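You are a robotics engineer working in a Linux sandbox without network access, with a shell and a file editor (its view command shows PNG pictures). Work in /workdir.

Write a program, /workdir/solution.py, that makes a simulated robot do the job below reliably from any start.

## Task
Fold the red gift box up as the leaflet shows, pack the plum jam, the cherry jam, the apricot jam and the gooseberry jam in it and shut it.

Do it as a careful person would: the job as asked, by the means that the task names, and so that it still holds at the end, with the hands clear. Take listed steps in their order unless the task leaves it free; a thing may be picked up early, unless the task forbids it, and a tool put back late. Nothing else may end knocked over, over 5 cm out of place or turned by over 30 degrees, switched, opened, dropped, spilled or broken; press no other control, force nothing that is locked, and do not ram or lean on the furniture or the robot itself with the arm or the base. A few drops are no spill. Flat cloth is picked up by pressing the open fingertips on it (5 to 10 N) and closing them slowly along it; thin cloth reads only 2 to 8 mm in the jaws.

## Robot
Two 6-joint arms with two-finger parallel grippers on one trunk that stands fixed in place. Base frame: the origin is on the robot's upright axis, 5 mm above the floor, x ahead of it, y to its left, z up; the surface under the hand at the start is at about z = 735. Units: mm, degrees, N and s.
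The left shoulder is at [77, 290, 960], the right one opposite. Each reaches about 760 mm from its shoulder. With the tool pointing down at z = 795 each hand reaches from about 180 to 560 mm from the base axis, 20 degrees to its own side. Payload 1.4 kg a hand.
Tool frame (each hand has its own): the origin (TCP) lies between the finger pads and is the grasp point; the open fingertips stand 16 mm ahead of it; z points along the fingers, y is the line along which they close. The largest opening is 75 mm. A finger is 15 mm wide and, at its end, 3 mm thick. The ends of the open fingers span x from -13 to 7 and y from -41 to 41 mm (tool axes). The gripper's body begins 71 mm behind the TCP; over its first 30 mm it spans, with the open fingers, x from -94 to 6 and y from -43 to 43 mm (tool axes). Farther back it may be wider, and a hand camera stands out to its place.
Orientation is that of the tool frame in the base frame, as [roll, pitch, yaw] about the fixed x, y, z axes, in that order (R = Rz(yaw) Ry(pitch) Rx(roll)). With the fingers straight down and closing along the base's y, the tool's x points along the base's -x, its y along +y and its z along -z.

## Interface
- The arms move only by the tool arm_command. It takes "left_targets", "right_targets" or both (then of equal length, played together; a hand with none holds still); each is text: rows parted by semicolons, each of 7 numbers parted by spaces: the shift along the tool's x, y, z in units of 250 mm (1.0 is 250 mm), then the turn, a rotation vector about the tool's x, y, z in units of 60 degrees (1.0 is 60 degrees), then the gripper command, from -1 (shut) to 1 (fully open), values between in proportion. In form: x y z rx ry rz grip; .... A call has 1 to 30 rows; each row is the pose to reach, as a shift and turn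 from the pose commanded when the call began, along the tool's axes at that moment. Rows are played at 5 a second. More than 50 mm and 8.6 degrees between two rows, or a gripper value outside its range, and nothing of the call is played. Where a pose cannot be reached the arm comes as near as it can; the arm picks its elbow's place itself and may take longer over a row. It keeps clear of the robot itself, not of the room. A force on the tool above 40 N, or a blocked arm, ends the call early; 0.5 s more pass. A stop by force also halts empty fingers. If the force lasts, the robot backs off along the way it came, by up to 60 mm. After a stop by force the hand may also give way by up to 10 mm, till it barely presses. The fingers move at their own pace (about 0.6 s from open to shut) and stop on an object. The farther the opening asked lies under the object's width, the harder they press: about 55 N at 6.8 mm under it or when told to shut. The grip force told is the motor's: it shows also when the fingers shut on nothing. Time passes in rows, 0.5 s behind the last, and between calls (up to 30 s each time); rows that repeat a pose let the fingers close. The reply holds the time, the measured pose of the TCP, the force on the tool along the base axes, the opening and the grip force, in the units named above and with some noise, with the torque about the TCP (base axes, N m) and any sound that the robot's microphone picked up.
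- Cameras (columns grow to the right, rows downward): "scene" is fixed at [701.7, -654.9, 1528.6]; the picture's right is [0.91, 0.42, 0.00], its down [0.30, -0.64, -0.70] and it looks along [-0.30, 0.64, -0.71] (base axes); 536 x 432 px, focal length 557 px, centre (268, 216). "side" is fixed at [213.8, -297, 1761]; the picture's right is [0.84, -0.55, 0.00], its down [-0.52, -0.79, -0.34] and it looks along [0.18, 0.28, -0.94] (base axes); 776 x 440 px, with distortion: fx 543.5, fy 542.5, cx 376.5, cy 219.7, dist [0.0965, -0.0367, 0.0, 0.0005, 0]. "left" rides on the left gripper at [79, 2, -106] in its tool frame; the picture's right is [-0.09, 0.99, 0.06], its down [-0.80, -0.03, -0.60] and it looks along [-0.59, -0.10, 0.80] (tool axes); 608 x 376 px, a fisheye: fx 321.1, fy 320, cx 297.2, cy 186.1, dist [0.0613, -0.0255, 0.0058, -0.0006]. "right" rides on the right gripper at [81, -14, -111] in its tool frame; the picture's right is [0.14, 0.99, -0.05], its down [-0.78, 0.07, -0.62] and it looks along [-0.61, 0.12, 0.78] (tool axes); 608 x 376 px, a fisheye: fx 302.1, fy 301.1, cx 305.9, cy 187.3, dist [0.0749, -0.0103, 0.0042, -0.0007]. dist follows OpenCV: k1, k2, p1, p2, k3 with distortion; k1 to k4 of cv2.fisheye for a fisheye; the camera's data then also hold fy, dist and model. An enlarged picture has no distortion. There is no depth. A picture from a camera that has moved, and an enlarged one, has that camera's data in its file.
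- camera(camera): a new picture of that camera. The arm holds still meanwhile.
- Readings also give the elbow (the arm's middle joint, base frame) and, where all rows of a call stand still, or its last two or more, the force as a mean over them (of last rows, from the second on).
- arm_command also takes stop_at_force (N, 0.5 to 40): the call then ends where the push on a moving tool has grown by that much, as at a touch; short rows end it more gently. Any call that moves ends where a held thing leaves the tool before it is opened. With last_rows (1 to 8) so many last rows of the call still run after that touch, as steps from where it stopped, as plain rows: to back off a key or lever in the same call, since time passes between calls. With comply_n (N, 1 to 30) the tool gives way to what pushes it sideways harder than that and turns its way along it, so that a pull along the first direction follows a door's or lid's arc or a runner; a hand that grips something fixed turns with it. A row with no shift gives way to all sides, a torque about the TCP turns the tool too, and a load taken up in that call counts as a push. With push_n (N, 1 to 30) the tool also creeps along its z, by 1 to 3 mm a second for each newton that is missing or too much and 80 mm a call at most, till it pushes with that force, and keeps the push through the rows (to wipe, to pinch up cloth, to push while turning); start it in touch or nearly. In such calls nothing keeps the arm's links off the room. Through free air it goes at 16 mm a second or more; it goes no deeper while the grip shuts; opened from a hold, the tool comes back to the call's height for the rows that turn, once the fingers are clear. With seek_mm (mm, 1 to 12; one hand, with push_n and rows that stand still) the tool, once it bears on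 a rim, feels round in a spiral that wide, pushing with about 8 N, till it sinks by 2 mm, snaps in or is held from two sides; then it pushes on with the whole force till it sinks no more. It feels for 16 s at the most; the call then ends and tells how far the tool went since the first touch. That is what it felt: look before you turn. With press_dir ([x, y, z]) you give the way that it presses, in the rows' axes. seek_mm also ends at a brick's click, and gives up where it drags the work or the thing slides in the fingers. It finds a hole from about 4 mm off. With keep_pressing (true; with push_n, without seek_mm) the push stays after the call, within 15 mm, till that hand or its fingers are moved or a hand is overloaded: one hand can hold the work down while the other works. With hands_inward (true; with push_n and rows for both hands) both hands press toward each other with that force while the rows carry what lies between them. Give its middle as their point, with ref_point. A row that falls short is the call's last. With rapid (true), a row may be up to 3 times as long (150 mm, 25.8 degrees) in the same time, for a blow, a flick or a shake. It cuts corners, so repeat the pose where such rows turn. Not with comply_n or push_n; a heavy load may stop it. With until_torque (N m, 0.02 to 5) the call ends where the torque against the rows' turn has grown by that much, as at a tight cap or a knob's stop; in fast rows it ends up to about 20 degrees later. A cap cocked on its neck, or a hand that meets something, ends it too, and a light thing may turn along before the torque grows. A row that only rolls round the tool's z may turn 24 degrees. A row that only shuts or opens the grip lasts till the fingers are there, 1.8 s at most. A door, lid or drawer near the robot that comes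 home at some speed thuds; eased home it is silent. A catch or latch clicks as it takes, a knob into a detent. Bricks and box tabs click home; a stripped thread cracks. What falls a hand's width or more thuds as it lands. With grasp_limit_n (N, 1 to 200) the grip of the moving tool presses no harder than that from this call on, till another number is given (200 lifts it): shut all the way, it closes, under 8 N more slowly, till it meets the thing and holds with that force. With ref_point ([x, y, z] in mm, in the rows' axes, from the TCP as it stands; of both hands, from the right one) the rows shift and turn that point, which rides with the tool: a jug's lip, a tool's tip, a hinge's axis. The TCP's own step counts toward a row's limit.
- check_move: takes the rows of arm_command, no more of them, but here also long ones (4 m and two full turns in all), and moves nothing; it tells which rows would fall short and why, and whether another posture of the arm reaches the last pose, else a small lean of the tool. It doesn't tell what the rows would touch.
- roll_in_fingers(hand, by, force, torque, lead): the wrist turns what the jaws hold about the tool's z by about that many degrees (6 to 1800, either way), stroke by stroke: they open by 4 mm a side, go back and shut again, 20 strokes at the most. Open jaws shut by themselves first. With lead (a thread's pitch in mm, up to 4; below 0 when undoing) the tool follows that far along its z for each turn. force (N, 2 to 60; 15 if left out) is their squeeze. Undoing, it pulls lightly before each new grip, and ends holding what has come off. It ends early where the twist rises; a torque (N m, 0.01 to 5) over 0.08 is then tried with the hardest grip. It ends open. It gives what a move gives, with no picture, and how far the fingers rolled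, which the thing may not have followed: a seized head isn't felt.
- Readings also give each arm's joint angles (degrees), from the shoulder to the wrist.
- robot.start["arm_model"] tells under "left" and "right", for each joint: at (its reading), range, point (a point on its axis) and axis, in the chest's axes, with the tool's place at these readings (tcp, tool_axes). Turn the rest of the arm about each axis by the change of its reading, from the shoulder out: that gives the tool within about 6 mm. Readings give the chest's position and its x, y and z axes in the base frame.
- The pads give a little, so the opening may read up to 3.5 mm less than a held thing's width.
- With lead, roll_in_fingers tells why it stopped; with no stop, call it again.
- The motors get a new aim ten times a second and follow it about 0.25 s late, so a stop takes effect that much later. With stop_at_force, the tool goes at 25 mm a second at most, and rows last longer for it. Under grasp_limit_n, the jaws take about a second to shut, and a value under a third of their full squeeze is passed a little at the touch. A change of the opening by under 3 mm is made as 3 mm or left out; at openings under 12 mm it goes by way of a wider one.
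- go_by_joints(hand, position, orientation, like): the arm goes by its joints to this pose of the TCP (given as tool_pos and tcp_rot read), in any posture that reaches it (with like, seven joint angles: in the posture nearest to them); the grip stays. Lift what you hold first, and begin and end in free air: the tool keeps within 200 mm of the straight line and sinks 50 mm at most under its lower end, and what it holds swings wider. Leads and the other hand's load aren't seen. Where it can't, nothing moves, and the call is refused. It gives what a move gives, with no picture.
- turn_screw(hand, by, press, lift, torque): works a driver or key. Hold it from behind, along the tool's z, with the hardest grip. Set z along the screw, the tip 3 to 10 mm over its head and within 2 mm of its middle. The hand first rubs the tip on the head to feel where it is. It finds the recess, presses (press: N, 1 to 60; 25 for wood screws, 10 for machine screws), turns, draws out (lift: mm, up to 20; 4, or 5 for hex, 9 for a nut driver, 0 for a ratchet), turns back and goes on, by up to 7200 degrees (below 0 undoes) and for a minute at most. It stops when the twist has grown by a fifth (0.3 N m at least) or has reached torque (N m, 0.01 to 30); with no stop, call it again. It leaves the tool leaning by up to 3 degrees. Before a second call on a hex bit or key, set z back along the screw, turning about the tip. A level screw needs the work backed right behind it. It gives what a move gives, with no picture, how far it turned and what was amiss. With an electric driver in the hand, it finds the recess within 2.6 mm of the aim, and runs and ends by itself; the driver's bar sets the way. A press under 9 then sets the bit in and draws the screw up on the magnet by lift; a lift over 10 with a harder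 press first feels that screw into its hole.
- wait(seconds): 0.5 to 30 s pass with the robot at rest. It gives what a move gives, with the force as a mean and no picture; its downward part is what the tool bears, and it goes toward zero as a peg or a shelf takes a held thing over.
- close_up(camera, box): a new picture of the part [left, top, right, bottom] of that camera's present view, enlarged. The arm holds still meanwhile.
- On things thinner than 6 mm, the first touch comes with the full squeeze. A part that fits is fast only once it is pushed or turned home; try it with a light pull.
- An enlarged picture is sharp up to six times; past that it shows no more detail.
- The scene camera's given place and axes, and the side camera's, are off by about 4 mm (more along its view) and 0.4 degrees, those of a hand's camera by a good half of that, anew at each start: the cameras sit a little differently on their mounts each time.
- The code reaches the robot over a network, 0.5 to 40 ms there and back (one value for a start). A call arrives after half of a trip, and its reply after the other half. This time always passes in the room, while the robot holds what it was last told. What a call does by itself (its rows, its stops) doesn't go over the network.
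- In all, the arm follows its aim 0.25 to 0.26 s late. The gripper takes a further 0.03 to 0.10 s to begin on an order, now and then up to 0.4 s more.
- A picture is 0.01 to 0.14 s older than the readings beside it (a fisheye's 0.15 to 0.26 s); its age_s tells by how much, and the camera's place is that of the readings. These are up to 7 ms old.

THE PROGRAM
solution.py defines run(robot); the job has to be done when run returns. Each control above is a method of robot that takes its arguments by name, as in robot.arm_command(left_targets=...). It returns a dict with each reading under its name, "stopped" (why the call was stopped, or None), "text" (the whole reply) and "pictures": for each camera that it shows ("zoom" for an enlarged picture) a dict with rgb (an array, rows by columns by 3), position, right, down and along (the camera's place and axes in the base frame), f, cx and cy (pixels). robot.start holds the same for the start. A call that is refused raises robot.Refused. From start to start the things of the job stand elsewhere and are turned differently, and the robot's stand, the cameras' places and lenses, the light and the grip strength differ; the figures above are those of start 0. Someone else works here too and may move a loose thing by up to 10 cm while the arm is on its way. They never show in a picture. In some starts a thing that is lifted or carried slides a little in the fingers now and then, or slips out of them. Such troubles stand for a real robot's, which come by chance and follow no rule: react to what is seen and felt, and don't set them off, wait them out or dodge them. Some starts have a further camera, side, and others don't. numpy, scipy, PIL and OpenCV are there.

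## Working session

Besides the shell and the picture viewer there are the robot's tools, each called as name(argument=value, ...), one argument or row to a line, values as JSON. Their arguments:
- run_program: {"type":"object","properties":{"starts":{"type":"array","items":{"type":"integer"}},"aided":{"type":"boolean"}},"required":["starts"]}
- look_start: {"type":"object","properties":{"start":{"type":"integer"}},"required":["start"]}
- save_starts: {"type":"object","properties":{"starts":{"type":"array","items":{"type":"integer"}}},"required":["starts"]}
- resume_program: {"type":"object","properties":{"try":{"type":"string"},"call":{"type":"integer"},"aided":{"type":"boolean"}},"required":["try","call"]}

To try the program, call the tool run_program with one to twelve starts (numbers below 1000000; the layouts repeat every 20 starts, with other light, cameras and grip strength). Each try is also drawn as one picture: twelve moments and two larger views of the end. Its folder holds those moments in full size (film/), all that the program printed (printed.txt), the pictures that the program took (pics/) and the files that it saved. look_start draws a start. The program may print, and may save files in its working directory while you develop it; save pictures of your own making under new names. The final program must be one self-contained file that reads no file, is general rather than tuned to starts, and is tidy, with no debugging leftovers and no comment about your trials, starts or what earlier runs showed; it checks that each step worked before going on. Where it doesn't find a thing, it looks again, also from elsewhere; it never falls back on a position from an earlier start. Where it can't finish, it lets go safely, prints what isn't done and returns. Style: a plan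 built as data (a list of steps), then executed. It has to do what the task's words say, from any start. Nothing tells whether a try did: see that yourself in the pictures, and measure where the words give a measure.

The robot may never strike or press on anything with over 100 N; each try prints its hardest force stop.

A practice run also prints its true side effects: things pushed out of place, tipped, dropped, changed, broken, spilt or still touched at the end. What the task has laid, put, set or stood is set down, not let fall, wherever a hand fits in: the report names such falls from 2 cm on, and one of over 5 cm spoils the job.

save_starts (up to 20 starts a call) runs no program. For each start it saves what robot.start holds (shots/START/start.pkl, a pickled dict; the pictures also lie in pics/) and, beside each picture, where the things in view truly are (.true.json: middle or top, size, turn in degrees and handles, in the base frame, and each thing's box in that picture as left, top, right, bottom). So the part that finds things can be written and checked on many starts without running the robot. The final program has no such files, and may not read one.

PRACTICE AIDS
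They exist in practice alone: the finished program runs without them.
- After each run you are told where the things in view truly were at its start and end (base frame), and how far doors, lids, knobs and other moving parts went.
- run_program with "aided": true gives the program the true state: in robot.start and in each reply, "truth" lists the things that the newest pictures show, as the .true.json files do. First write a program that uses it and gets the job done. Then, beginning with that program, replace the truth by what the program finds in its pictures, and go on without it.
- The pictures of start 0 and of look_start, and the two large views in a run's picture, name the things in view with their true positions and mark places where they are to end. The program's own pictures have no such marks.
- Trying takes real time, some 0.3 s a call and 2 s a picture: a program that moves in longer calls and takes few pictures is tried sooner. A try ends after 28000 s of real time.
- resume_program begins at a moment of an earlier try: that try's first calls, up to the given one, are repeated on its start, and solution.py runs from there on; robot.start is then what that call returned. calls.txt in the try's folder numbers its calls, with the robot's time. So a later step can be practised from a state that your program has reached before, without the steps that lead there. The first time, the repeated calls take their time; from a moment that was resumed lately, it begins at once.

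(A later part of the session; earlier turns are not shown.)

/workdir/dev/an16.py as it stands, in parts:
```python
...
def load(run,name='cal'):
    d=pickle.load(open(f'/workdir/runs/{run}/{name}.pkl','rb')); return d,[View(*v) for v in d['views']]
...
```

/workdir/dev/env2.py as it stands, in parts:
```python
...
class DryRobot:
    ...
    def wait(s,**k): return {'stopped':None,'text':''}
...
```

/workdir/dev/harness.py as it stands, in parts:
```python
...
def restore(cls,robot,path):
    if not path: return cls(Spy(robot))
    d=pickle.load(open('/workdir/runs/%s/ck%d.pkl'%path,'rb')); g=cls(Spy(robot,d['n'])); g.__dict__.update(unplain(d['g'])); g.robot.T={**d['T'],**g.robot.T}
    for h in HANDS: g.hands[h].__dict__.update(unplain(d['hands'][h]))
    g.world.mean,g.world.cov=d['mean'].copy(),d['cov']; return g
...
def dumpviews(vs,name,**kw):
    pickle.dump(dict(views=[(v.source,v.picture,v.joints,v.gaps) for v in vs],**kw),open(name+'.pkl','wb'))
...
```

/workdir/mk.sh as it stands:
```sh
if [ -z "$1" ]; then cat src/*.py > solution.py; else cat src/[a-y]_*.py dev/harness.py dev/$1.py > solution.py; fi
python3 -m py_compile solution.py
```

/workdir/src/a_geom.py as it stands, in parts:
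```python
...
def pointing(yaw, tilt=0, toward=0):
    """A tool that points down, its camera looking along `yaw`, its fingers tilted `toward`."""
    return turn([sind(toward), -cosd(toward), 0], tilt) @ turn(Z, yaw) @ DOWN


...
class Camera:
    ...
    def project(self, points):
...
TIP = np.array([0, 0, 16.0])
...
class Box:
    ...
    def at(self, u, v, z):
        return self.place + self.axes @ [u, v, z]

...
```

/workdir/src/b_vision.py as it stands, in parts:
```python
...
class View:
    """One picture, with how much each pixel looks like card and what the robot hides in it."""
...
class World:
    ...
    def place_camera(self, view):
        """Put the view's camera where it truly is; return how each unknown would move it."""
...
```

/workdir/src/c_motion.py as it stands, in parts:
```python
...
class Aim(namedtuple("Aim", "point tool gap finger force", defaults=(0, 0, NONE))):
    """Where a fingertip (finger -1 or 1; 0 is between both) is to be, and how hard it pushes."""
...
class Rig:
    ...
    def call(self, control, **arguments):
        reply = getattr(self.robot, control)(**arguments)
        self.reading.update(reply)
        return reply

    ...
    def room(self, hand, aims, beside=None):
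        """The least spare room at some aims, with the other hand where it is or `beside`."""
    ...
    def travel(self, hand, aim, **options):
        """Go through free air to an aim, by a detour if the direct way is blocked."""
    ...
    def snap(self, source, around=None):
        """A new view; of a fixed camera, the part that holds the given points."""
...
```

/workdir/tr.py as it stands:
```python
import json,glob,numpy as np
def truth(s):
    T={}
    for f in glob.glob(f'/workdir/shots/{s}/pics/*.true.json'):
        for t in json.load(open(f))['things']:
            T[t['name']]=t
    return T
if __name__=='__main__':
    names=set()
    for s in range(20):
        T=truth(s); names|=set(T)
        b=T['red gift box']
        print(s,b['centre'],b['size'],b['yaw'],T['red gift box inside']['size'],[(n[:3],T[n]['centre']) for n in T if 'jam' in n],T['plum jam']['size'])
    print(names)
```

```bash
cd /workdir && cat src/b_vision.py src/d_watch.py
```

```text
# ---------------------------------------------------------------- seeing

def sample(image, pixels, outside=np.nan, order=1):
    return map_coordinates(image, [pixels[..., 1], pixels[..., 0]], order=order, cval=outside)


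class View:
    """One picture, with how much each pixel looks like card and what the robot hides in it."""

    COARSE = 4

    def __init__(self, source, picture, joints, gaps):
        self.source, self.picture, self.joints, self.gaps = source, picture, dict(joints), dict(gaps)
        self.rgb = cv2.GaussianBlur(picture["rgb"].astype(np.float32), (0, 0), 0.7)
        red, green = self.rgb[..., 0], self.rgb[..., 1]
        self.redness = (red - green) / (red + green + 8)
        self.camera = Camera(picture)
        self.depth = self.card = None
        self.play = np.zeros(6)

    def prepare(self, balls, on_card):
        """Mask what the robot hides, and take the card's colour from the given points."""
        camera = self.camera
        grid = np.stack(np.meshgrid(*(np.arange(0, n + self.COARSE, self.COARSE) for n in camera.size)), -1)
        rays = camera.rays(grid)
        to_balls = balls[:, :3] - camera.place
        along = rays @ to_balls.T
        hit = (norm(to_balls) ** 2 - along**2 < (balls[:, 3] + 7) ** 2) & (along > 0)
        depth = np.where(hit, along - balls[:, 3], 1e4).min(-1)
        walls = (SHELF + [[-4], [4]] - camera.place) / (rays[..., None, :] + 1e-9)
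        enter, leave = walls.min(-2).max(-1), walls.max(-2).min(-1)
        depth = np.where((enter < leave) & (enter > 0), np.minimum(enter, depth), depth).astype(np.float32)
        for hull in self.own_hand:
            cv2.fillConvexPoly(depth, cv2.convexHull(np.round(hull / self.COARSE).astype(np.int32)), 0)
        self.depth = cv2.erode(depth, np.ones((5, 5), np.uint8))
        seen = sample(self.redness, camera.project(on_card))[self.shows(on_card)]
        level = np.median(seen[seen > 0.16]) if np.sum(seen > 0.16) > 10 else 0.3
        self.card = self.redness / level

    def shows(self, points, pixels=None):
        pixels = self.camera.project(points) if pixels is None else pixels
        inside = np.all((pixels > 3) & (pixels < self.camera.size - 4), -1)
        return inside & (sample(self.depth, pixels / self.COARSE, 0, 0) > norm(points - self.camera.place))

    def votes(self, points):
        """1 where the picture shows card at a point, -1 where it shows none, 0 where it can't tell."""
        pixels = self.camera.project(points)
        return np.clip(4 * sample(self.card, pixels, 0) - 2.4, -1, 1) * self.shows(points, pixels)

    def rim(self, points, outward, normal):
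        """Rim points moved onto the face that is seen, their pixels, and the outward way there."""
        facing = np.sum((self.camera.place - points) * normal, -1, keepdims=True)
        points = points + HALF_CARD * np.sign(facing) * normal
        pixels = self.camera.project(points)
        way = unit(self.camera.project(points + np.cross(normal, outward)) - pixels)[..., ::-1] * [1, -1]
        way *= np.sign(np.sum((self.camera.project(points + outward) - pixels) * way, -1, keepdims=True))
        return points, pixels, way

    def silhouette(self, box):
        mask = np.zeros(self.card.shape, np.uint8)
        for name, side in itertools.product(PANELS, (HALF_CARD, -HALF_CARD)):
            pixels = self.camera.project(box.on(name, RIMS[name][0] + side * Z))
            cv2.fillPoly(mask, [np.round(np.clip(pixels, -3000, 3000) * 4).astype(np.int32)], 1, shift=2)
        return mask

    def outline_matches(self, box, names, reach):
        """For the model's outline: panel, point, outward way and pixels to the edge in the picture."""
        panel = np.concatenate([[name] * len(RIMS[name][0]) for name in names])
        parts = [(box.on(name, RIMS[name][0]), RIMS[name][1] @ box.frames[name][0].T,
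                  np.tile(box.frames[name][0][:, 2], (len(RIMS[name][0]), 1))) for name in names]
        points, pixels, way = self.rim(*(np.vstack(part) for part in zip(*parts)))
        scale = self.camera.focal[0] / norm(points - self.camera.place)
        mask = self.silhouette(box)
        keep = self.shows(points, pixels)
        for step in (2 + 3 * scale, 5 + 5 * scale):
            keep &= sample(mask, pixels + step[:, None] * way, 1, 0) == 0
        panel, points, pixels, way, scale = (a[keep] for a in (panel, points, pixels, way, scale))
        span = np.ceil(max(2.5, reach * np.median(np.r_[scale, 1]))) + 4
        steps = np.arange(-span, span + 0.1, 0.5)
        line = pixels[:, None] + steps[:, None] * way[:, None]
        card = sample(self.card, line)
        colour = sample(self.rgb[..., 0] - self.rgb[..., 1], line)
        drop = np.nan_to_num(colour[:, 6:-10] - colour[:, 10:-6])
        inner, outer = card[:, :-16], card[:, 16:]
        strength = np.where((inner > 0.65) & (outer < 0.6) & (inner - outer > 0.4), drop, 0)
        strength *= sample(self.depth, line[:, 8:-8] / self.COARSE, 0, 0) > norm(points - self.camera.place)[:, None]
        best = np.clip(np.argmax(strength / (1 + (steps[8:-8] / span) ** 2), 1), 1, drop.shape[1] - 2)
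        before, peak, after = (drop[np.arange(len(best)), best + k] for k in (-1, 0, 1))
        shift = np.clip((after - before) / (4 * np.maximum(2 * peak - before - after, 1e-3)), -0.5, 0.5)
        found = strength[np.arange(len(best)), best] > 4
        return panel, points, way, np.where(found, steps[8:-8][best] + shift, np.nan), scale

    def rim_support(self, points, outward, normal):
        """How well the picture bears out rims at these points: by an outline or by a cut edge."""
        face, pixels, way = self.rim(points, outward, normal)
        inner, outer = (np.clip(sample(self.card, pixels + k * way, 0), 0, 1) for k in (-3, 3))
        middle = self.camera.project(points)
        width = np.sum((middle - pixels) * way, -1, keepdims=True)
        left, cut, right = (sample(self.card, middle + k * (abs(width) + 3) * way, 0) for k in (-1, 0, 1))
        flank = np.minimum(left, right)
        groove = np.clip(4 * (flank - cut) / np.maximum(flank, 0.7) - 0.2, 0, 1) * (flank > 0.6)
        return np.maximum(np.clip(2 * (inner - outer) - 0.6, 0, 1), groove * (width[..., 0] > 0.3)) * self.shows(face, pixels)


class World:
    """A Gaussian estimate of the box and of the errors of the arms and the cameras."""

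    SPREAD = {
        "box": [20, 20, 8, 6],
        "hinges": [0.05] * len(HINGES),
        "scene": [4, 4, 7, 0.4, 0.4, 0.4],
        "side": [4, 4, 7, 0.4, 0.4, 0.4],
        **{hand: [1.5, 1.5, 2, 0.25, 0.25, 0.25] for hand in HANDS},
        **{hand + " joints": [0.3, 0.3, 0.3, 2.5, 2.5, 2.5] for hand in HANDS},
        **{hand + " foot": [15, 15, 15, 0.6, 0.6, 0.3] for hand in HANDS},
    }
    PLAY = 0.13
    SAG = np.array([0, 0, 0, 0.33, 0.33, 0.33])  # degrees per N m that the motors don't see

    def __init__(self, arms, table):
        self.arms = arms
        ends = np.cumsum([len(spread) for spread in self.SPREAD.values()])
        self.slot = {name: np.arange(end - len(self.SPREAD[name]), end) for name, end in zip(self.SPREAD, ends)}
        self.slot.update(zip(HINGES, self.slot["hinges"]))
        self.mean = np.zeros(ends[-1])
        self.mean[2] = table + HALF_CARD
        info = np.diag(np.concatenate(list(self.SPREAD.values())) ** -2.0)
        for hand in HANDS:  # an arm's errors nearly cancel at the fingers
            frames = self.frames(hand, np.zeros(6))
            moves = self.arm_moves(hand, frames)
            shifts = (moves[:, :3] + np.cross(moves[:, 3:], frames.tcp)) / 4
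            info += shifts @ shifts.T
        self.cov = np.linalg.inv(info)

    def __getitem__(self, name):
        return self.mean[self.slot[name]]

    @property
    def box(self):
        return Box(self.mean[:3], self.mean[3], zip(HINGES, self["hinges"]))

    def forget(self, index, value, spread):
        self.cov[index, :] = self.cov[:, index] = 0
        self.cov[index, index] = spread**2
        self.mean[index] = value

    def joint_error(self, hand, q):
        return self[hand + " joints"] + self.SAG * self.arms[hand].weight_torque(q)

    def frames(self, hand, q):
        """Where an arm truly is when its joints read so."""
        arm, (shift, tilt) = self.arms[hand], self[hand + " foot"].reshape(2, 3)
        tcp, tool, axes, points, wrist = arm.forward(q + self.joint_error(hand, q))
        tilt = turn(tilt, 1)
        shift = shift + arm.foot - tilt @ arm.foot
        return Frames(tilt @ tcp + shift, tilt @ tool, axes @ tilt.T, points @ tilt.T + shift, tilt @ wrist)

    def joints_for(self, hand, tcp, tool):
        arm, (shift, tilt) = self.arms[hand], self[hand + " foot"].reshape(2, 3)
        back = turn(tilt, -1)
        q = arm.inverse(back @ (tcp - shift - arm.foot) + arm.foot, back @ tool)
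        return q - self.joint_error(hand, q)

    def arm_moves(self, hand, frames):
        """How each unknown would move a hand."""
        moves = np.zeros((len(self.mean), 6))
        moves[self.slot[hand + " joints"]] = [twist(*line) for line in zip(frames.axes, frames.points)]
        moves[self.slot[hand + " foot"]] = free_moves(np.eye(3), frames.points[0])
        return moves

    def place_camera(self, view):
        """Put the view's camera where it truly is; return how each unknown would move it."""
        camera = view.camera = Camera(view.picture)
        moves, joints = np.zeros((len(self.mean), 6)), np.zeros((6, 6))
        if view.source in HANDS:
            q = view.joints[view.source]
            read, true = self.arms[view.source].forward(q), self.frames(view.source, q + view.play)
            change = true.tool @ read.tool.T
            camera.place, camera.axes = true.tcp + change @ (camera.place - read.tcp), change @ camera.axes
            moves = self.arm_moves(view.source, true)
            joints = moves[self.slot[view.source + " joints"]]
        mount = self[view.source]
        camera.place = camera.place + camera.axes @ mount[:3]
        camera.axes = camera.axes @ turn(mount[3:], 1)
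        moves[self.slot[view.source]] = free_moves(camera.axes, camera.place)
        return moves, joints

    def prepare(self, view, on_card, others=()):
        balls, view.own_hand = [MAST, *others], []
        for hand, arm in self.arms.items():
            q, gap = view.joints[hand], view.gaps[hand]
            if hand != view.source:
                balls.append(arm_balls(self.frames(hand, q), gap))
                continue
            frames, finger = arm.forward(q), FINGER_HULL + [0, gap / 2, 0]
            rail = np.array([[x, y, z] for x, z in ((7, -56), (7, -120)) for y in (-55, -25, 0, 25, 55)])
            view.own_hand = [Camera(view.picture).project(hull @ frames.tool.T + frames.tcp)
                             for hull in (finger, finger * [1, -1, 1], rail)]
        self.place_camera(view)
        view.prepare(np.vstack(balls), on_card)

    def locate(self, views, centre, reach, yaws, names=PANELS):
        """Search the table for the place where the box covers most of the red in the views."""
        cell, storey = 5, 12
        shape = Box(NONE, 0, self.box.angles).cloud(names)[::2]
        count = round(reach / cell)
        half = count + int(norm(shape[:, :2]).max() / cell) + 2
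        grid = cell * np.stack(np.meshgrid(*[np.arange(-half, half + 1)] * 2, [0], indexing="ij"), -1)[:, :, 0]
        levels = np.round(shape[:, 2] / storey).astype(int)
        votes = {level: sum(view.votes(grid + [*centre[:2], self.mean[2] + storey * level]) for view in views)
                 for level in set(levels)}
        best = []
        for yaw in yaws:
            cells = np.round(shape @ turn(Z, yaw).T / cell).astype(int) + half - count
            score = sum(votes[level][i:i + 2 * count + 1, j:j + 2 * count + 1]
                        for (i, j, _), level in zip(cells, levels))
            shift = cell * (np.array(np.unravel_index(score.argmax(), score.shape)) - count)
            best.append((score.max() / len(shape), *(centre[:2] + shift), wrap(yaw)))
        score, *pose = max(best)
        for index, value, spread in zip((0, 1, 3), pose, (15, 15, 5)):
            self.forget(index, value, spread)
        return score

    def fit(self, views, names=PANELS, reaches=(16, 10, 6, 3, 2, 2), start=None):
        """Fit the estimate to the card's outline; return the share of the outline that was found."""
        size = len(self.mean)
        prior = np.r_[self.mean, np.zeros(6 * len(views))]
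        prior_info = np.diag(np.r_[np.zeros(size), np.full(6 * len(views), self.PLAY**-2)])
        prior_info[:size, :size] = np.linalg.inv(self.cov)
        state = np.concatenate([self.mean if start is None else start] + [view.play for view in views])
        self.mean = state[:size]
        for k, view in enumerate(views):
            view.play = state[size + 6 * k:size + 6 * k + 6]
        for reach in reaches:
            info, pull, box, close = prior_info.copy(), prior_info @ (prior - state), self.box, []
            for k, view in enumerate(views):
                moves = np.zeros((len(state), 6))
                moves[:size], moves[size + 6 * k:size + 6 * k + 6] = (-m for m in self.place_camera(view))
                moves[:3, :3], moves[3] = np.eye(3), twist(Z, box.place)
                moves[self.slot["hinges"]] = [twist(*box.hinge(name)) for name in HINGES]
                panel, points, way, miss, scale = view.outline_matches(box, names, reach)
                view.close = abs(miss) < np.maximum(1.5, 2 * scale)
                close += list(view.close)
                here = view.camera.project(points)
                slope = np.stack([np.sum((view.camera.project(points + e) - here) * way, 1) for e in (X, Y, Z)], 1)
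                rows = np.c_[slope, np.cross(points, slope)] @ moves.T
                for name in HINGES:
                    rows[:, self.slot[name]] *= np.isin(panel, [n for n in names if name in lineage(n)])
                noise = np.hypot(0.5, scale * max(0.4, reach / 4))
                weight = np.nan_to_num(1 / (1 + (miss / noise) ** 2) / (2 * np.hypot(0.4, scale * reach / 6)) ** 2)
                info += rows.T @ (rows * weight[:, None])
                pull += rows.T @ np.nan_to_num(miss * weight)
            state += np.linalg.solve(info, pull)
        self.cov = np.linalg.inv(info)[:size, :size]
        for view in views:
            self.place_camera(view)
        return np.sum(close) / max(len(close), 60)


# ---------------------------------------------------------------- looking

class Watcher(Rig):
    """The robot, keeping track of the box and the jars."""

    # Offset along the blank, yaw, tilt, way of the tilt and height of the views that gauge an arm.
    GAUGE_VIEWS = [(0, 0, 15, 0, 230), (0, 80, 25, 70, 190), (40, 35, 40, 0, 170),
                   (30, 60, 25, -60, 200), (0, -80, 25, -70, 190), (-40, -60, 25, 60, 200)]

    def survey(self):
        """Find the flat blank, and gauge the cameras and both arms on its outline."""
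        world = self.world
        self.park(*HANDS)
        views = [self.snap(source) for source in self.fixed]
        table = np.array(list(itertools.product(range(150, 560, 10), range(-450, 350, 10), [world.mean[2]])))
        for view in views:
            world.prepare(view, table)
        if world.locate(views, table.mean(0), 300, range(-180, 180, 5)) < 0.3:
            raise Trouble("the blank isn't in sight")
        prior = world.mean.copy(), world.cov.copy()
        views = [self.snap(source, world.box.cloud()) for source in self.fixed]
        for view in views:
            world.prepare(view, world.box.cloud())
        world.fit(views)
        for hand in HANDS:
            box = world.box
            middle = min((20, -90), key=lambda v: norm(box.at(0, v, 0) - self.arms[hand].foot))
            for along, *angles in self.GAUGE_VIEWS:
                with suppress(NoRoom):
                    views.append(self.peer(hand, box.at(0, middle + along, 0), *angles))
                    world.prepare(views[-1], world.box.cloud())
                    world.fit(views[-1:], reaches=(25, 16, 10, 6, 3, 2))
            self.park(hand)
        start = world.mean.copy()
        world.mean, world.cov = prior
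        if world.fit(views, reaches=(6, 4, 3, 2, 1.5), start=start) < 0.85:
            raise Trouble("the pictures of the blank don't agree")
        self.table_edge = world.box.cloud()[:, 0].min() - 8
```

```bash
cd /workdir && cat dev/old_clamp.py; echo ------; cat dev/old_ridge.py; echo ------; cat dev/x5.py; echo -----; cat dev/env2.py
```

```text
WALLS = [name for name in PANELS if "side" in name or "ear" in name]

def front_ways(box, keys, hands=("left",)):
    """Ways through keys (finger, out from the front crease, height, lean outward, opening, push outward, push up)."""
    out = box.axes[:, 1]
    for pitch, hand, outer in itertools.product((0, 10, -10), hands, (1, -1)):
        tool = turn(out, pitch) @ closing(outer * out)
        yield Way(hand, [Aim(box.at(0, 76.5 + v, z), leaning(out, lean) @ tool, gap, finger * outer, box.axes @ [0, *push])
                         for finger, v, z, lean, gap, *push in keys])

class K(J):
    def floor_pins(self, hand):
        return pins(self.world.box, hand, [(0, 0), (0, -15), (0, -30)], 25)
    def raise_front(self):
        self.look()
        box = self.world.box
        keys = [(1, 122, 5, 55, 45, 0, 0), (1, 122, 0.5, 55, 45, 0, -4), (1, 85, 0.5, 55, 45, -2, -2)]
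        keys += [(1, 85 * cosd(a), 85 * sind(a), 55 - a / 5, 45, -2.5 * sind(a), 2.5 * cosd(a)) for a in range(10, 101, 15)]
        keys += [(1, -5 - 33 * sind(a), 53 + 33 * cosd(a), 35, 45, -6 * cosd(a), -6 * sind(a)) for a in range(30, 91, 20)]
        way = self.choose(front_ways(box, keys), self.floor_pins)
        print(box.local(way.hold.point), way.hold.tool[:,0], way.aims[0].tool[:,0])
        self.park(way.hand)
        self.pin(other(way.hand), way.hold)
        self.travel(way.hand, way.aims[0].shifted(50 * Z))
        for a in way.aims:
            self.move(way.hand, a, stride=6, rest=0); self.trace('', way.hand)
        self.wait(5); self.trace('held')
        self.move(way.hand, *[a.but(force=NONE) for a in way.aims[-2:5:-2]], rest=0); self.trace('', way.hand)
        self.move(way.hand, self.hands[way.hand].aim.backed(50)); self.look()

    def roll_front(self):
        self.look()
        box = self.world.box
        keys = []
        for share, off in ((0, 14), (0.5, 1.5)):
            shape = box.bent({name: box.angles[name] + share * (goal - box.angles[name])
                              for name, goal in (("front", 92), ("top", 50), ("inner", 40))})
            _, v, z = box.local(shape.on("inner", [0, 164, -off]))
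            keys.append((-1, v - 76.5, z, 35, 50, -6 * share, 0))
        keys += [(-1, -22, 58, 35, 50, -3, -7), (-1, -9, 53, 35, 50, 3, -15), (-1, -9, 52, 35, 50, 0, -26), (-1, -9, 52, 35, 50, 0, -26), (-1, -35, 51, 35, 47, -4, -7),
                 (1, 1, 20, 25, 38, 0, -9), (1, 1, 19, 12, 23, 0, -9), (1, 1, 19, 0, 10, -1, -8)]
        way = self.choose(front_ways(box, keys), self.floor_pins)
        self.travel(way.hand, way.aims[0].backed(40))
        for a in way.aims:
            self.move(way.hand, a, stride=5, rest=0); self.trace('f%d'%self.reading[way.hand+'_finger_force'], way.hand)
        self.move(way.hand, a, jaws=0, rest=2); self.trace('f%d'%self.reading[way.hand+'_finger_force'], way.hand)
        checkpoint(self,'squeezed')
        self.move(way.hand, a, jaws=0, rest=2, grasp_limit_n=15)
        mate = other(way.hand); self.unpin(mate)
        ways = []
        for u, lean, yaw, spin in itertools.product((-40, -60), (30, 45, 55), (0, 30, -30), (90, -90, 45, -45, 135, -135, 180)):
            back = turn(Z, yaw) @ -Y
            h = Aim(box.at(u, 71, 55), leaning(back, lean) @ turn(Z, spin) @ closing(np.cross(Z, back)), 0, 0, -28 * Z)
            ways.append(Way(mate, [h, h.shifted(25 * Z)]))
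        best = max(ways, key=lambda w: self.room(mate, w.aims)); p = best.aims[0]; print(self.room(mate, best.aims), box.local(p.point), p.tool[:,0], p.tool[:,2])
        self.move(mate, self.hands[mate].aim.shifted(20*Z), best.aims[1], p.shifted(6 * Z)); self.settle(mate)
        for f in (5, 12, 20, 28):
            self.move(mate, p.but(force=-f * Z), rest=2); self.trace('F%d'%self.reading[mate+'_wrist_force'][2], mate)
        return
        free = a.by(0).but(gap=30).shifted(NONE)
        self.move(way.hand, free, free.shifted(70 * Z)); self.look()
        self.park(way.hand); self.unpin(other(way.hand))
def run(robot):
    g=restore(K,robot,('048_start16',305)); w=g.world
    g.roll_front(); checkpoint(g,'roll')
------
WALLS = [name for name in PANELS if "side" in name or "ear" in name]

def front_ways(box, keys, hands=("left",)):
    """Ways through keys (finger, out from the front crease, height, lean outward, opening, push outward, push up)."""
    out = box.axes[:, 1]
    for pitch, hand, outer in itertools.product((0, 10, -10), hands, (1, -1)):
        tool = turn(out, pitch) @ closing(outer * out)
        yield Way(hand, [Aim(box.at(0, 76.5 + v, z), leaning(out, lean) @ tool, gap, finger * outer, box.axes @ [0, *push])
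                         for finger, v, z, lean, gap, *push in keys])

class K(J):
    def floor_pins(self, hand):
        return pins(self.world.box, hand, [(0, 0), (0, -15), (0, -30)], 25)
    def raise_front(self):
        self.look()
        box = self.world.box
        keys = [(1, 122, 5, 55, 45, 0, 0), (1, 122, 0.5, 55, 45, 0, -4), (1, 76, 0.5, 55, 45, -5, -2)]
        keys += [(1, 76 * cosd(a), 76 * sind(a), 55, 45, -2.5 * sind(a), 2.5 * cosd(a)) for a in range(10, 101, 15)]
        keys += [(1, -3 - 24 * sind(a), 53 + 24 * cosd(a), 50 + a / 5, 45 - a / 2, -11, -9 * sind(a)) for a in range(30, 91, 20)]
        keys += [(1, -28, 53, 68, 0, -12, -24)]
        way = self.choose(front_ways(box, keys), self.floor_pins)
        print(box.local(way.hold.point), way.hold.tool[:,0], way.aims[0].tool[:,0])
        self.park(way.hand)
        self.pin(other(way.hand), way.hold)
        self.travel(way.hand, way.aims[0].shifted(50 * Z))
        self.move(way.hand, *way.aims[:8], stride=8, rest=0)
        for a in way.aims[8:]:
            self.move(way.hand, a, stride=6, rest=0); self.trace('', way.hand)
        checkpoint(self,'ridge')
    def roll_front(self):
        self.look()
        box = self.world.box; out = box.axes[:, 1]
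        ways = []
        for lean, u, spin in itertools.product((45, 55), (-30, -50, 30), (90, 60, -90)):
            tool = leaning(-out, lean) @ turn(Z, spin) @ closing(np.cross(out, Z))
            keys = [(-15, 0)] + [(a, 5) for a in range(0, 81, 20)] + [(85, 10), (85, 16)]
            ways.append(Way("right", [Aim(box.at(u, 70 - 38 * cosd(a), 52 - 38 * sind(a)), tool, 0, 0, f * (sind(a) * out - cosd(a) * Z)) for a, f in keys]))
        way = self.choose(ways, lambda hand: [self.hands[hand].aim], [n for n in WALLS if 'front' not in n])
        print(box.local(way.aims[0].point), way.aims[0].tool[:,0])
        self.unpin(way.hand); self.trace('unpinned', 'left')
        for a in way.aims:
            self.move(way.hand, a, stride=6, rest=0); self.trace('', way.hand)
        self.wait(2); self.trace('held','left'); print(self.reading['text'][-300:])
        self.move(way.hand, a.shifted(-30 * out), a.shifted(-60 * out + 70 * Z)); self.trace('off')
        self.unpin('left'); self.look()
def run(robot):
    g=restore(K,robot,('046_start16',283)); w=g.world
    g.raise_front(); g.roll_front(); checkpoint(g,'roll')
------
WALLS = [name for name in PANELS if "side" in name or "ear" in name]

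def front_ways(box, keys, hands=("left",)):
    """Ways through keys (finger, out from the front crease, height, lean outward, opening, push outward, push up)."""
    out = box.axes[:, 1]
    for pitch, hand, outer in itertools.product((0, 10, -10), hands, (1, -1)):
        tool = turn(out, pitch) @ closing(outer * out)
        yield Way(hand, [Aim(box.at(0, 76.5 + v, z), leaning(out, lean) @ tool, gap, finger * outer, box.axes @ [0, *push])
                         for finger, v, z, lean, gap, *push in keys])

class K(J):
    def floor_pins(self, hand):
        return pins(self.world.box, hand, [(0, 0), (0, -15), (0, -30)], 25)
    def raise_front(self):
        self.look()
        box = self.world.box
        keys = [(1, 122, 5, 55, 45, 0, 0), (1, 122, 0.5, 55, 45, 0, -4), (1, 76, 0.5, 55, 45, -5, -2)]
        keys += [(1, 76 * cosd(a), 76 * sind(a), 55, 45, -2.5 * sind(a), 2.5 * cosd(a)) for a in range(10, 101, 15)]
        keys += [(1, -3 - 24 * sind(a), 53 + 24 * cosd(a), 50 + a / 5, 45 - a / 2, -11, -9 * sind(a)) for a in range(30, 91, 20)]
        keys += [(1, -28, 53, 68, 0, -12, -24)]
        way = self.choose(front_ways(box, keys), self.floor_pins)
        print(box.local(way.hold.point), way.hold.tool[:,0], way.aims[0].tool[:,0])
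        self.park(way.hand)
        self.pin(other(way.hand), way.hold)
        self.travel(way.hand, way.aims[0].shifted(50 * Z))
        self.move(way.hand, *way.aims[:8], stride=8, rest=0)
        for a in way.aims[8:]:
            self.move(way.hand, a, stride=6, rest=0); self.trace('', way.hand)
        checkpoint(self,'ridge')
    def roll_front(self):
        self.look()
        box = self.world.box
        keys = []
        for share, off in ((0, 14), (0.5, 1.5)):
            shape = box.bent({"front": box.angles["front"] + share * (92 - box.angles["front"])})
            _, v, z = box.local(shape.on("inner", [0, 164, -off]))
            keys.append((-1, v - 76.5, z, 35, 55, -4 * share, 0))
        keys += [(1, 1, 28, 35, 47, -4, -3), (1, 0, 17, 25, 38, -4, -7), (1, 0, 14, 12, 23, -4, -5), (1, 0, 14, 0, 10, -3, -2)]
        way = self.choose(front_ways(box, keys), self.floor_pins)
        if not self.hands["right"].aim.force.any():
            self.park(way.hand); self.pin("right", way.hold)
        self.travel(way.hand, way.aims[0].backed(40))
        for a in way.aims:
            self.move(way.hand, a, stride=5, rest=0); self.trace('f%d'%self.reading[way.hand+'_finger_force'], way.hand)
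        self.move(way.hand, a, jaws=0, rest=2); self.trace('f%d'%self.reading[way.hand+'_finger_force'], way.hand)
        self.wait(3); self.trace('held'); checkpoint(self, 'squeezed')
        free = a.by(0).but(gap=30).shifted(NONE)
        self.move(way.hand, free, free.shifted(70 * Z)); self.look()
        self.park(way.hand); self.unpin(other(way.hand))
def run(robot):
    g=restore(K,robot,('054_start16',308)); w=g.world
    g.roll_front(); checkpoint(g,'roll')
-----
import sys,glob,pickle,time; sys.path.insert(0,'/workdir')
for f in sorted(glob.glob('/workdir/src/[a-y]_*.py')): exec(compile(open(f).read(),f,'exec'))
np.set_printoptions(suppress=True,precision=1,linewidth=200)
from tr import truth
SAVED=list(range(20))+list(range(20,420,21))
def shot(s): return pickle.load(open(f'/workdir/shots/{s}/start.pkl','rb'))
exec(open('/workdir/dev/viz.py').read())

class Fake:
    def __init__(s,n=16): s.start=shot(n)
def offline(cls,n=16):
    g=cls(Fake(n)); g.world.mean[2]=736.
    for h in HANDS:
        q=g.solve(h,g.parked(h)); r=np.zeros(7); r[JOINTS]=q*g.arms[h].signs+[0,0,90,90,90,0]; g.reading[h+'_joint angles']=r
    return g
FLAT={n:0 for n in HINGES}
def why(g,h,aims,other=None):
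    for a in aims:
      q0=g.solve(h,a)
      for q in([q0,q0+g.give(h,q0,a)] if a.force.any() else [q0]):
        r=arm_balls(g.arms[h].forward(q),a.gap); body=r[14:]; m=HANDS[h=='left']
        o=arm_balls(g.arms[m].forward(g.solve(m,other) if other else g.joints(m)),other.gap if other else 0)
        print(h[0],q.round(),'slack %d shelf %d mate %d table %d'%(g.arms[h].slack(q),gap_to_shelf(r),gap_between(r,o),np.min(body[:,2]-body[:,3])-736))

class DryRobot:
    """Plays calls on the kinematic model only."""
    class Refused(Exception): pass
    def __init__(s,n=16): s.start=shot(n); s.g=None
    def arm_command(s,**k):
        h='left' if 'left_targets' in k else 'right'; r=np.array(k[h+'_targets'].split(';')[-1].split(),float); a=s.g.arms[h]; f=a.forward(s.g.hands[h].told)
        q=a.inverse(f.tcp+f.tool@r[:3]*250,f.tool@turn(r[3:6],60)); j=np.zeros(7); j[JOINTS]=q*a.signs+[0,0,90,90,90,0]
        return {'stopped':None,'text':'',h+'_joint angles':j,h+'_finger_gap':(r[6]+1)*37.5}
    def wait(s,**k): return {'stopped':None,'text':''}
    go_by_joints=wait
def dry(x,n=16):
    G=globals(); exec(open('/workdir/dev/harness.py').read(),G); exec(compile(open(f'/workdir/dev/{x}.py').read(),x,'exec'),G)
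    rs=G['restore']; r=DryRobot(n)
    def restore2(*a): r.g=G['g']=rs(*a); return r.g
    G['restore']=restore2; G['checkpoint']=lambda *a:None
    G['run'](r)
```

```bash
cd /workdir && ls runs | tail -20; ls runs/050_start16 runs/049_start16 runs/052_start16; tail -c 1500 runs/049_start16/printed.txt; echo; tail -c 1500 runs/050_start16/printed.txt; echo;  tail -c 1500 runs/052_start16/printed.txt; echo; tail -c 1500 runs/054_start16/printed.txt; sed -n '/^class J/,$p' runs/046_start16/solution.py
```

```text
036_start16
037_start16
038_start16
039_start16
040_start16
041_start16
042_start16
043_start16
044_start16
045_start16
046_start16
047_start16
048_start16
049_start16
050_start16
051_start16
052_start16
053_start16
054_start16
055_start16
runs/049_start16:
calls.txt
ck320.pkl
film
film.png
printed.txt
solution.py

runs/050_start16:
calls.txt
ck316.pkl
film
film.png
printed.txt
solution.py

runs/052_start16:
calls.txt
ck296.pkl
film
film.png
printed.txt
solution.py

look box=352,-23,-1 front=52 top=30 inner=21 LS=84 LFE=83 LBE=78 RS=84 RFE=83 RBE=82
f0:  l(1,120,80 g50)|f0: front=81 top=33 LS=83 LFE=88 RS=83 RFE=88 l(-1,63,79 g50)|f0: front=91 top=55 inner=38 LS=84 LFE=97 RS=84 RFE=97 l(-1,81,26 g47)|f3: top=54 inner=63 LS=85 LFE=94 RS=85 RFE=94 l(-1,79,26 g36)|f3: front=90 top=56 inner=94 LS=87 LFE=92 RS=87 RFE=92 l(0,80,27 g23)|f5: top=61 inner=116 LS=88 LFE=90 RS=88 RFE=90 l(0,78,26 g10)|f53: top=62 inner=118 l(0,78,26 g8)|held: |
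look front=52 top=34 inner=68 LS=87 LFE=85 RFE=86
[ck 320 roll]

8 l(0,64,79 g50)|f0: front=91 top=55 inner=38 LS=84 LFE=97 RS=84 RFE=97 l(0,81,25 g47)|f3: top=51 inner=62 LFE=95 RFE=95 l(-1,79,26 g38)|f3: front=90 top=53 inner=98 LS=86 LFE=91 RS=86 RFE=91 l(1,80,27 g22)|f7: top=60 inner=115 LS=88 LFE=90 RS=88 RFE=90 l(0,78,27 g11)|f49: top=61 inner=119 l(0,78,27 g8)|[ck 316 squeezed]
f20 F13:  l(0,79,26 g9)|f19 F19:  l(0,80,25 g9)|f20 F25:  l(-1,79,25 g9)|f22 F30:  l(-1,80,21 g9)|-18.02539020171232 [-50.   71.   54.5] [-0.7  0.7  0.3] [ 0.   0.4 -0.9]
ached as far as the arm can: row 8 (row 8: the arm would meet the other arm; short by 16.0 mm and 5.0 degrees)
Traceback (most recent call last):
  File "solution.py", line 1218, in run
    g.roll_front(); checkpoint(g,'roll')
    ~~~~~~~~~~~~^^
  File "solution.py", line 1209, in roll_front
    self.move(mate, self.hands[mate].aim.shifted(20*Z), best.aims[1], p.shifted(6 * Z)); self.settle(mate)
    ~~~~~~~~~^^^^^^^^^^^^^^^^^^^^^^^^^^^^^^^^^^^^^^^^^^^^^^^^^^^^^^^^^^^^^^^^^^^^^^^^^^
  File "solution.py", line 789, in move
    self.play(hand, rows + rows[-1:] * rest, **options)
    ~~~~~~~~~^^^^^^^^^^^^^^^^^^^^^^^^^^^^^^^^^^^^^^^^^^
  File "solution.py", line 771, in play
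    raise Trouble(f"the {hand} arm stopped: {stop}")
<run_path>.Trouble: the right arm stopped: out of reach


look box=352,-23,-1 inner=11 LS=86 LFE=82 LBE=78 RS=88 RFE=80 RBE=82
[0.  0.  2.5] [-0.3  0.9  0.3] [-1.  0. -0.]
: front=81 top=6 inner=18 LS=83 LFE=88 RS=83 RFE=88 l(-3,83,76 g45)|: front=91 top=8 inner=21 LFE=91 RFE=91 l(-2,67,76 g45)|: top=14 inner=27 LFE=101 RFE=100 l(-2,59,78 g30)|: front=92 top=27 inner=31 LFE=103 RFE=103 l(-2,50,72 g20)|: front=88 top=56 inner=34 LFE=93 RFE=93 l(0,47,58 g10)|: front=87 top=68 inner=36 LS=86 LFE=91 RS=86 RFE=91 l(-1,48,49 g0)|: front=86 top=84 inner=22 LS=88 LFE=89 RS=88 RFE=89 l(-1,48,46 g0)|[ck 296 ridge]

look 
Traceback (most recent call last):
  File "solution.py", line 1204, in run
    g.raise_front(); g.roll_front(); checkpoint(g,'roll')
                     ~~~~~~~~~~~~^^
  File "solution.py", line 1194, in roll_front
    way = self.choose(ways, lambda hand: [self.hands[hand].aim], [n for n in WALLS if 'front' not in n])
  File "solution.py", line 1016, in choose
    raise NoRoom("the arms have no room for it")
<run_path>.NoRoom: the arms have no room for it


look box=352,-23,-1 inner=11 LS=86 LFE=82 LBE=78 RS=88 RFE=80 RBE=82
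[0.  0.  2.5] [-0.3  0.9  0.3] [-1.  0. -0.]
: front=81 top=5 inner=18 LS=83 LFE=88 RS=83 RFE=88 l(-1,83,78 g45)|: front=91 top=9 inner=21 LFE=91 RFE=91 l(-1,67,77 g45)|: front=92 top=14 inner=28 LFE=102 RFE=102 l(-1,57,79 g30)|: top=27 inner=31 LFE=106 RFE=105 l(-1,48,74 g20)|: front=90 top=48 inner=32 LFE=95 RFE=95 l(-1,43,63 g10)|: front=91 top=59 inner=37 LS=84 LFE=97 RS=84 RFE=97 l(-1,41,51 g0)|: top=60 inner=40 LS=85 RS=85 l(-2,41,48 g0)|[ck 296 ridge]

look 
[-50.   33.3  61.8] [-1.  0.  0.]
unpinned: top=63 inner=36 l(-2,40,47 g0)|: top=67 inner=32 LS=86 RS=86 r(-48,36,62 g0)|: top=68 inner=34 r(-55,29,45 g0)|: top=91 inner=26 LS=90 LFE=94 RS=90 RFE=94 r(-56,33,30 g0)|: front=90 top=96 inner=35 LFE=92 RFE=92 r(-56,40,20 g0)|: top=97 inner=51 LFE=91 RFE=90 r(-55,50,13 g0)|: box=351,-23,-2 inner=61 LFE=90 r(-53,57,11 g0)|: box=348,-19,-5 r(-47,60,16 g0)|: box=339,-7,-14 top=96 inner=62 r(-57,65,34 g0)|held: top=97 l(9,34,43 g0)|right_ft_torque: [-0.25, -0.01, -0.07]
right_finger_gap: 0.0
right_finger_force: 46.0
right_joint angles: [39.4, 38.2, 0.0, 124.7, -23.1, 50.6, 50.3]
right_elbow: [201.8, -184.2, 1167.0]
chest position: [-0.4, -0.2, 960.2]
chest axes: [[1.0, 0.0, 0.0004], [0.0, 1.0, 0.0001], [-0.0004, -0.0001, 1.0]]
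off: front=91 top=92 inner=34|
look box=338,-8,-14 front=52 top=56 LS=87 LFE=85 RS=88 RFE=86
[ck 308 roll]
class J(globals().get('Job') or globals().get('Packer') or Folder):
    def trace(s,tag,h=None): show(s,'%s:'%(round(tag) if not isinstance(tag,str) else tag),h,end='|')
    def look(s,*a,**k): cheat(s); show(s,'\nlook')

WALLS = [name for name in PANELS if "side" in name or "ear" in name]
class K(J):
    def lift_rim(self):
        rolls = (-3, -3, 0, 4, 8, 12, 16, 20, 22, 22)
        for _ in range(4):
            self.look()
            box = self.world.box
            if box.angles["top"] + box.angles["inner"] > 45:
                return
            _, v, z = box.local(box.on("inner", [0, 183.8, -HALF_CARD]))
            way = self.choose(pinch_ways(box.at(0, v - np.sqrt(SPAN**2 - z**2), HALF_CARD), box.axes[:, 1], rolls, (0, 12, -12, 22, -22)), spare=box.cloud(WALLS))
            self.pinch(way, rolls, lambda roll, gap: gap < 50)
            self.let_go(way.hand); checkpoint(self, 'rim')
def run(robot):
    g=restore(K,robot,('044_start16',220)); w=g.world
    g.regain('left'); g.hands['left'].aim=g.where('left'); g.lift_rim()
```

View /workdir/runs/050_start16/film.png

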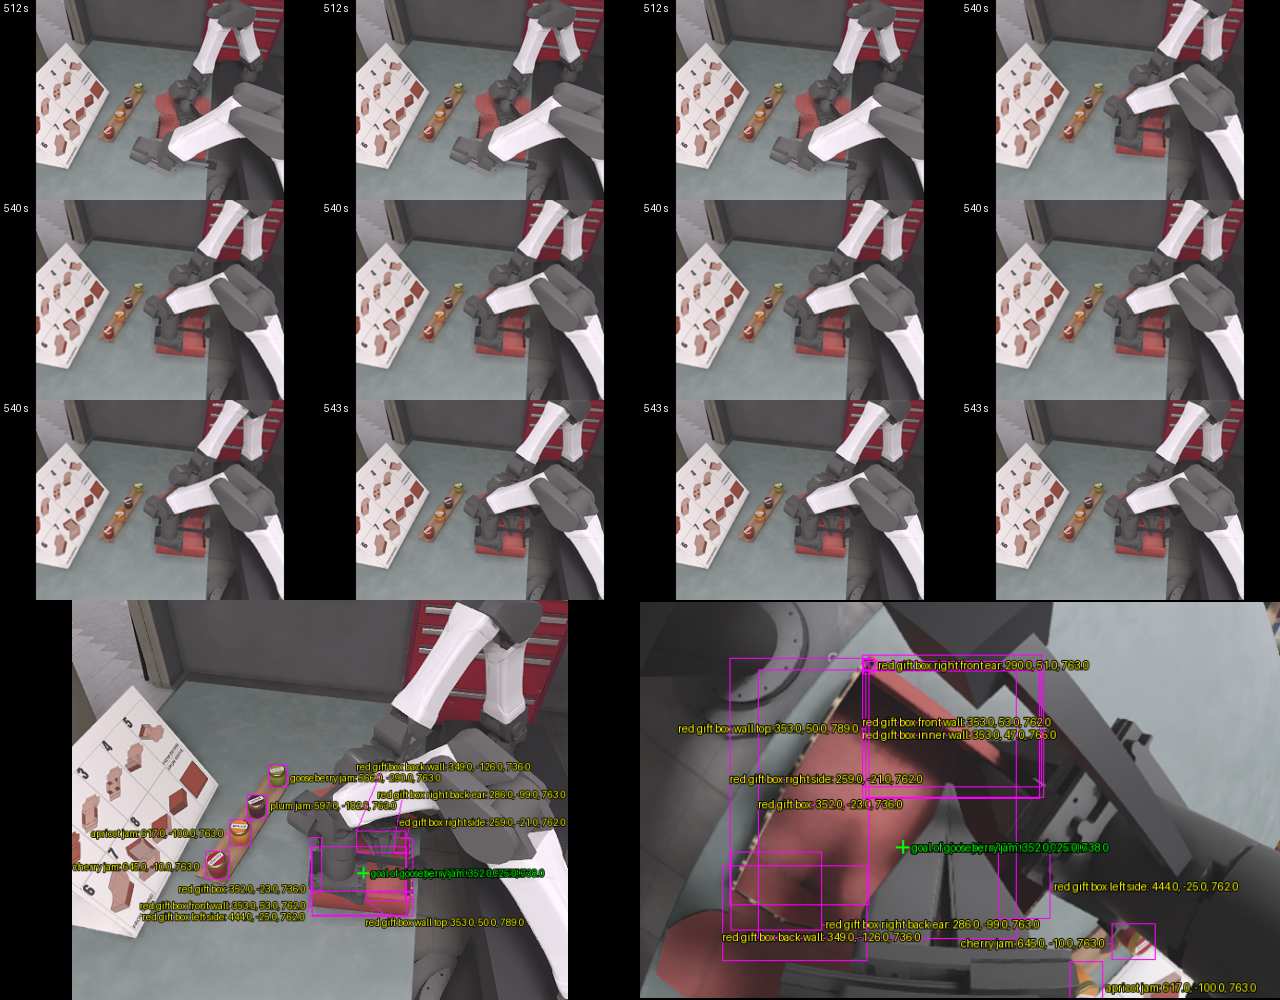

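```bash
cd /workdir && ls runs/001_start*/ runs/001_start*/pics; cat shots/16/pics/*scene*.true.json | python3 -c "
import json,sys
d=json.load(sys.stdin)
for t in (d if isinstance(d,list) else d.get('things',d)): print(t)
"
```

```text
{'name': 'red gift box', 'centre': [386.0, -31.0, 736.0], 'size': [183.0, 153.0, 3.0], 'yaw': 179.0, 'tilt': 0, 'foot_top_z': [735.0, 738.0], 'box': [241, 260, 343, 335]}
{'name': 'plum jam', 'centre': [597.0, -182.0, 763.0], 'size': [41.0, 41.0, 41.0], 'yaw': 37.0, 'tilt': 0, 'foot_top_z': [742.0, 784.0], 'box': [189, 210, 210, 236]}
{'name': 'red gift box inside', 'top': [386.0, -33.0, 738.0], 'size': [156.0, 116.0], 'yaw': 179.0}
{'name': 'cherry jam', 'centre': [645.0, -10.0, 763.0], 'size': [41.0, 41.0, 41.0], 'yaw': -122.0, 'tilt': 0, 'foot_top_z': [742.0, 784.0], 'box': [144, 271, 169, 301]}
{'name': 'apricot jam', 'centre': [617.0, -100.0, 763.0], 'size': [41.0, 41.0, 41.0], 'yaw': 0.0, 'tilt': 0, 'foot_top_z': [742.0, 784.0], 'box': [170, 237, 193, 265]}
{'name': 'gooseberry jam', 'centre': [566.0, -290.0, 763.0], 'size': [41.0, 41.0, 41.0], 'yaw': -155.0, 'tilt': 0, 'foot_top_z': [742.0, 784.0], 'box': [212, 178, 232, 202]}
{'name': 'red gift box right front ear', 'centre': [272.0, 74.0, 736.0], 'handles': [[277.0, 97.0, 736.0]], 'moves': 'turns', 'axis': [1.0, -0.03, 0.0], 'pivot': [271.0, 45.0, 736.0], 'now': -0.0, 'shut_open': [90.0, 0.0], 'box': [344, 333, 371, 367]}
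{'name': 'red gift box lid', 'centre': [381.0, -230.0, 736.0], 'moves': 'turns', 'axis': [-1.0, 0.03, 0.0], 'pivot': [383.0, -159.0, 736.0], 'now': 0.0, 'shut_open': [90.0, 0.0], 'box': [258, 197, 341, 249]}
{'name': 'red gift box right side', 'centre': [269.0, -28.0, 736.0], 'moves': 'turns', 'axis': [0.03, 1.0, 0.0], 'pivot': [295.0, -29.0, 736.0], 'now': 0.0, 'shut_open': [90.0, 0.0], 'box': [342, 274, 371, 337]}
{'name': 'red gift box back wall', 'centre': [384.0, -133.0, 736.0], 'moves': 'turns', 'axis': [-1.0, 0.03, 0.0], 'pivot': [384.0, -108.0, 736.0], 'now': -0.0, 'shut_open': [90.0, 0.0], 'box': [253, 242, 343, 267]}
{'name': 'red gift box left lid wing', 'centre': [488.0, -236.0, 736.0], 'handles': [[503.0, -248.0, 736.0]], 'moves': 'turns', 'axis': [-0.03, -1.0, 0.0], 'pivot': [468.0, -233.0, 736.0], 'now': 0.0, 'shut_open': [90.0, 0.0], 'box': [242, 199, 265, 241]}
{'name': 'red gift box lid flap', 'centre': [379.0, -323.0, 736.0], 'handles': [[379.0, -337.0, 736.0]], 'moves': 'turns', 'axis': [-1.0, 0.03, 0.0], 'pivot': [380.0, -302.0, 736.0], 'now': 0.0, 'shut_open': [90.0, 0.0], 'box': [268, 186, 336, 201]}
{'name': 'red gift box right lid wing', 'centre': [275.0, -231.0, 736.0], 'handles': [[259.0, -242.0, 736.0]], 'moves': 'turns', 'axis': [0.03, 1.0, 0.0], 'pivot': [294.0, -228.0, 736.0], 'now': 0.0, 'shut_open': [90.0, 0.0]}
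{'name': 'red gift box front wall', 'centre': [389.0, 71.0, 736.0], 'moves': 'turns', 'axis': [1.0, -0.03, 0.0], 'pivot': [388.0, 46.0, 736.0], 'now': -0.0, 'shut_open': [90.0, 0.0], 'box': [236, 325, 343, 362]}
{'name': 'red gift box wall top', 'centre': [390.0, 100.0, 736.0], 'moves': 'turns', 'axis': [1.0, -0.03, 0.0], 'pivot': [390.0, 97.0, 736.0], 'now': -0.0, 'shut_open': [90.0, 0.0], 'box': [238, 350, 341, 364]}
{'name': 'red gift box left back ear', 'centre': [501.0, -136.0, 736.0], 'handles': [[490.0, -157.0, 736.0]], 'moves': 'turns', 'axis': [-1.0, 0.03, 0.0], 'pivot': [502.0, -107.0, 736.0], 'now': 0.0, 'shut_open': [90.0, 0.0], 'box': [229, 239, 255, 262]}ls: cannot access 'runs/001_start*/': No such file or directory
ls: cannot access 'runs/001_start*/pics': No such file or directory
```

```bash
cd /workdir && ls runs | head -8; ls runs/028_start16/pics | head -40; cat dev/viz.py; cat > dev/x6.py <<'E'
class K(J): pass
def run(robot):
    g=restore(K,robot,('028_start16',46)); w=g.world; b=w.box
    vs=[]
    for u,tilt in ((50,37),(-50,37)):
        t=b.at(u,70,0)
        tool=pointing(0,tilt,0)
        cam=np.array([79,2,-106.]); 
        tcp=t+150*Z-tool@cam
        a=Aim(tcp+tool@TIP,tool,75)
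        print(g.room('left',[a]),a.point)
        g.travel('left',a); g.wait(1)
        v=g.snap('left'); w.place_camera(v); p=v.camera.project(t); print(p)
        r=g.call('close_up',camera='left',box=[int(p[0]-60),int(p[1]-60),int(p[0]+60),int(p[1]+60)])
        vs+= [v,View('left',r['pictures']['zoom'],v.joints,v.gaps)]
    dumpviews(vs,'slots',mean=w.mean)
E
sh mk.sh x6
```

```text
002_start19
003_start10
005_start16
006_start16
007_start16
008_start314
009_start419
010_start419
000_left.json
000_left.png
000_right.json
000_right.png
000_scene.json
000_scene.png
000_side.json
000_side.png
006_scene.json
006_scene.png
007_side.json
007_side.png
008_zoom.json
008_zoom.png
009_zoom.json
009_zoom.png
013_left.json
013_left.png
016_left.json
016_left.png
020_left.json
020_left.png
024_left.json
024_left.png
028_left.json
028_left.png
031_left.json
031_left.png
036_right.json
036_right.png
040_right.json
040_right.png
044_right.json
044_right.png
047_right.json
047_right.png
051_right.json
051_right.png
055_right.json
055_right.png
def overlay(w,view,box=None,scale=1,dots=True):
    box=box or w.box; im=view.picture['rgb'][...,::-1].copy()
    im=(255*(im/255)**.7).astype(np.uint8)
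    if view.depth is not None:
        d=cv2.resize(view.depth,None,fx=4,fy=4,interpolation=cv2.INTER_NEAREST)[2:im.shape[0]+2,2:im.shape[1]+2]; im[d<5e3]=im[d<5e3]*.8+np.array([40,0,0])
    im=cv2.resize(im,None,fx=scale,fy=scale,interpolation=cv2.INTER_AREA)
    for n in PANELS:
        for q in view.camera.project(box.on(n,RIMS[n][0][::2])): cv2.circle(im,tuple(int(v) for v in np.clip(((q+.5)*scale-.5).round(),-1e4,1e4)),0,(0,255,255),-1)
    return im
def sheet(ims,cols,name='/workdir/m.png',W=None):
    if W: ims=[cv2.resize(i,(W,int(i.shape[0]*W/i.shape[1])),interpolation=cv2.INTER_AREA) for i in ims]
    H=max(i.shape[0] for i in ims); W=max(i.shape[1] for i in ims); M=np.zeros(((len(ims)+cols-1)//cols*H,cols*W,3),np.uint8)
    for k,i in enumerate(ims): r,c=divmod(k,cols); M[r*H:r*H+i.shape[0],c*W:c*W+i.shape[1]]=i
    cv2.imwrite(name,M)
def scatter(pts,title='',W=230,H=190,yl=None):
    im=np.full((H,W,3),255,np.uint8); a=np.array([p[:2] for p in pts],float); lo,hi=a.min(0),a.max(0)+1e-6
    if yl: lo[1],hi[1]=yl
    P=lambda x,y:(int(8+(x-lo[0])/(hi[0]-lo[0])*(W-16)),int(H-8-(y-lo[1])/(hi[1]-lo[1])*(H-26)))
    if yl:
        for y in np.arange(np.ceil(lo[1]*2)/2,hi[1]+.01,.5): cv2.line(im,P(lo[0],y),P(hi[0],y),(0,0,0) if y==0 else (210,210,210))
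    for p in pts: cv2.circle(im,P(*p[:2]),2,p[2] if len(p)>2 else (0,0,200),-1)
    cv2.putText(im,'%s x%.1f..%.1f y%.1f..%.1f'%(title,lo[0],hi[0],lo[1],hi[1]),(2,11),0,.36,(0,0,0)); cv2.rectangle(im,(0,0),(W-1,H-1),(0,0,0)); return im
```

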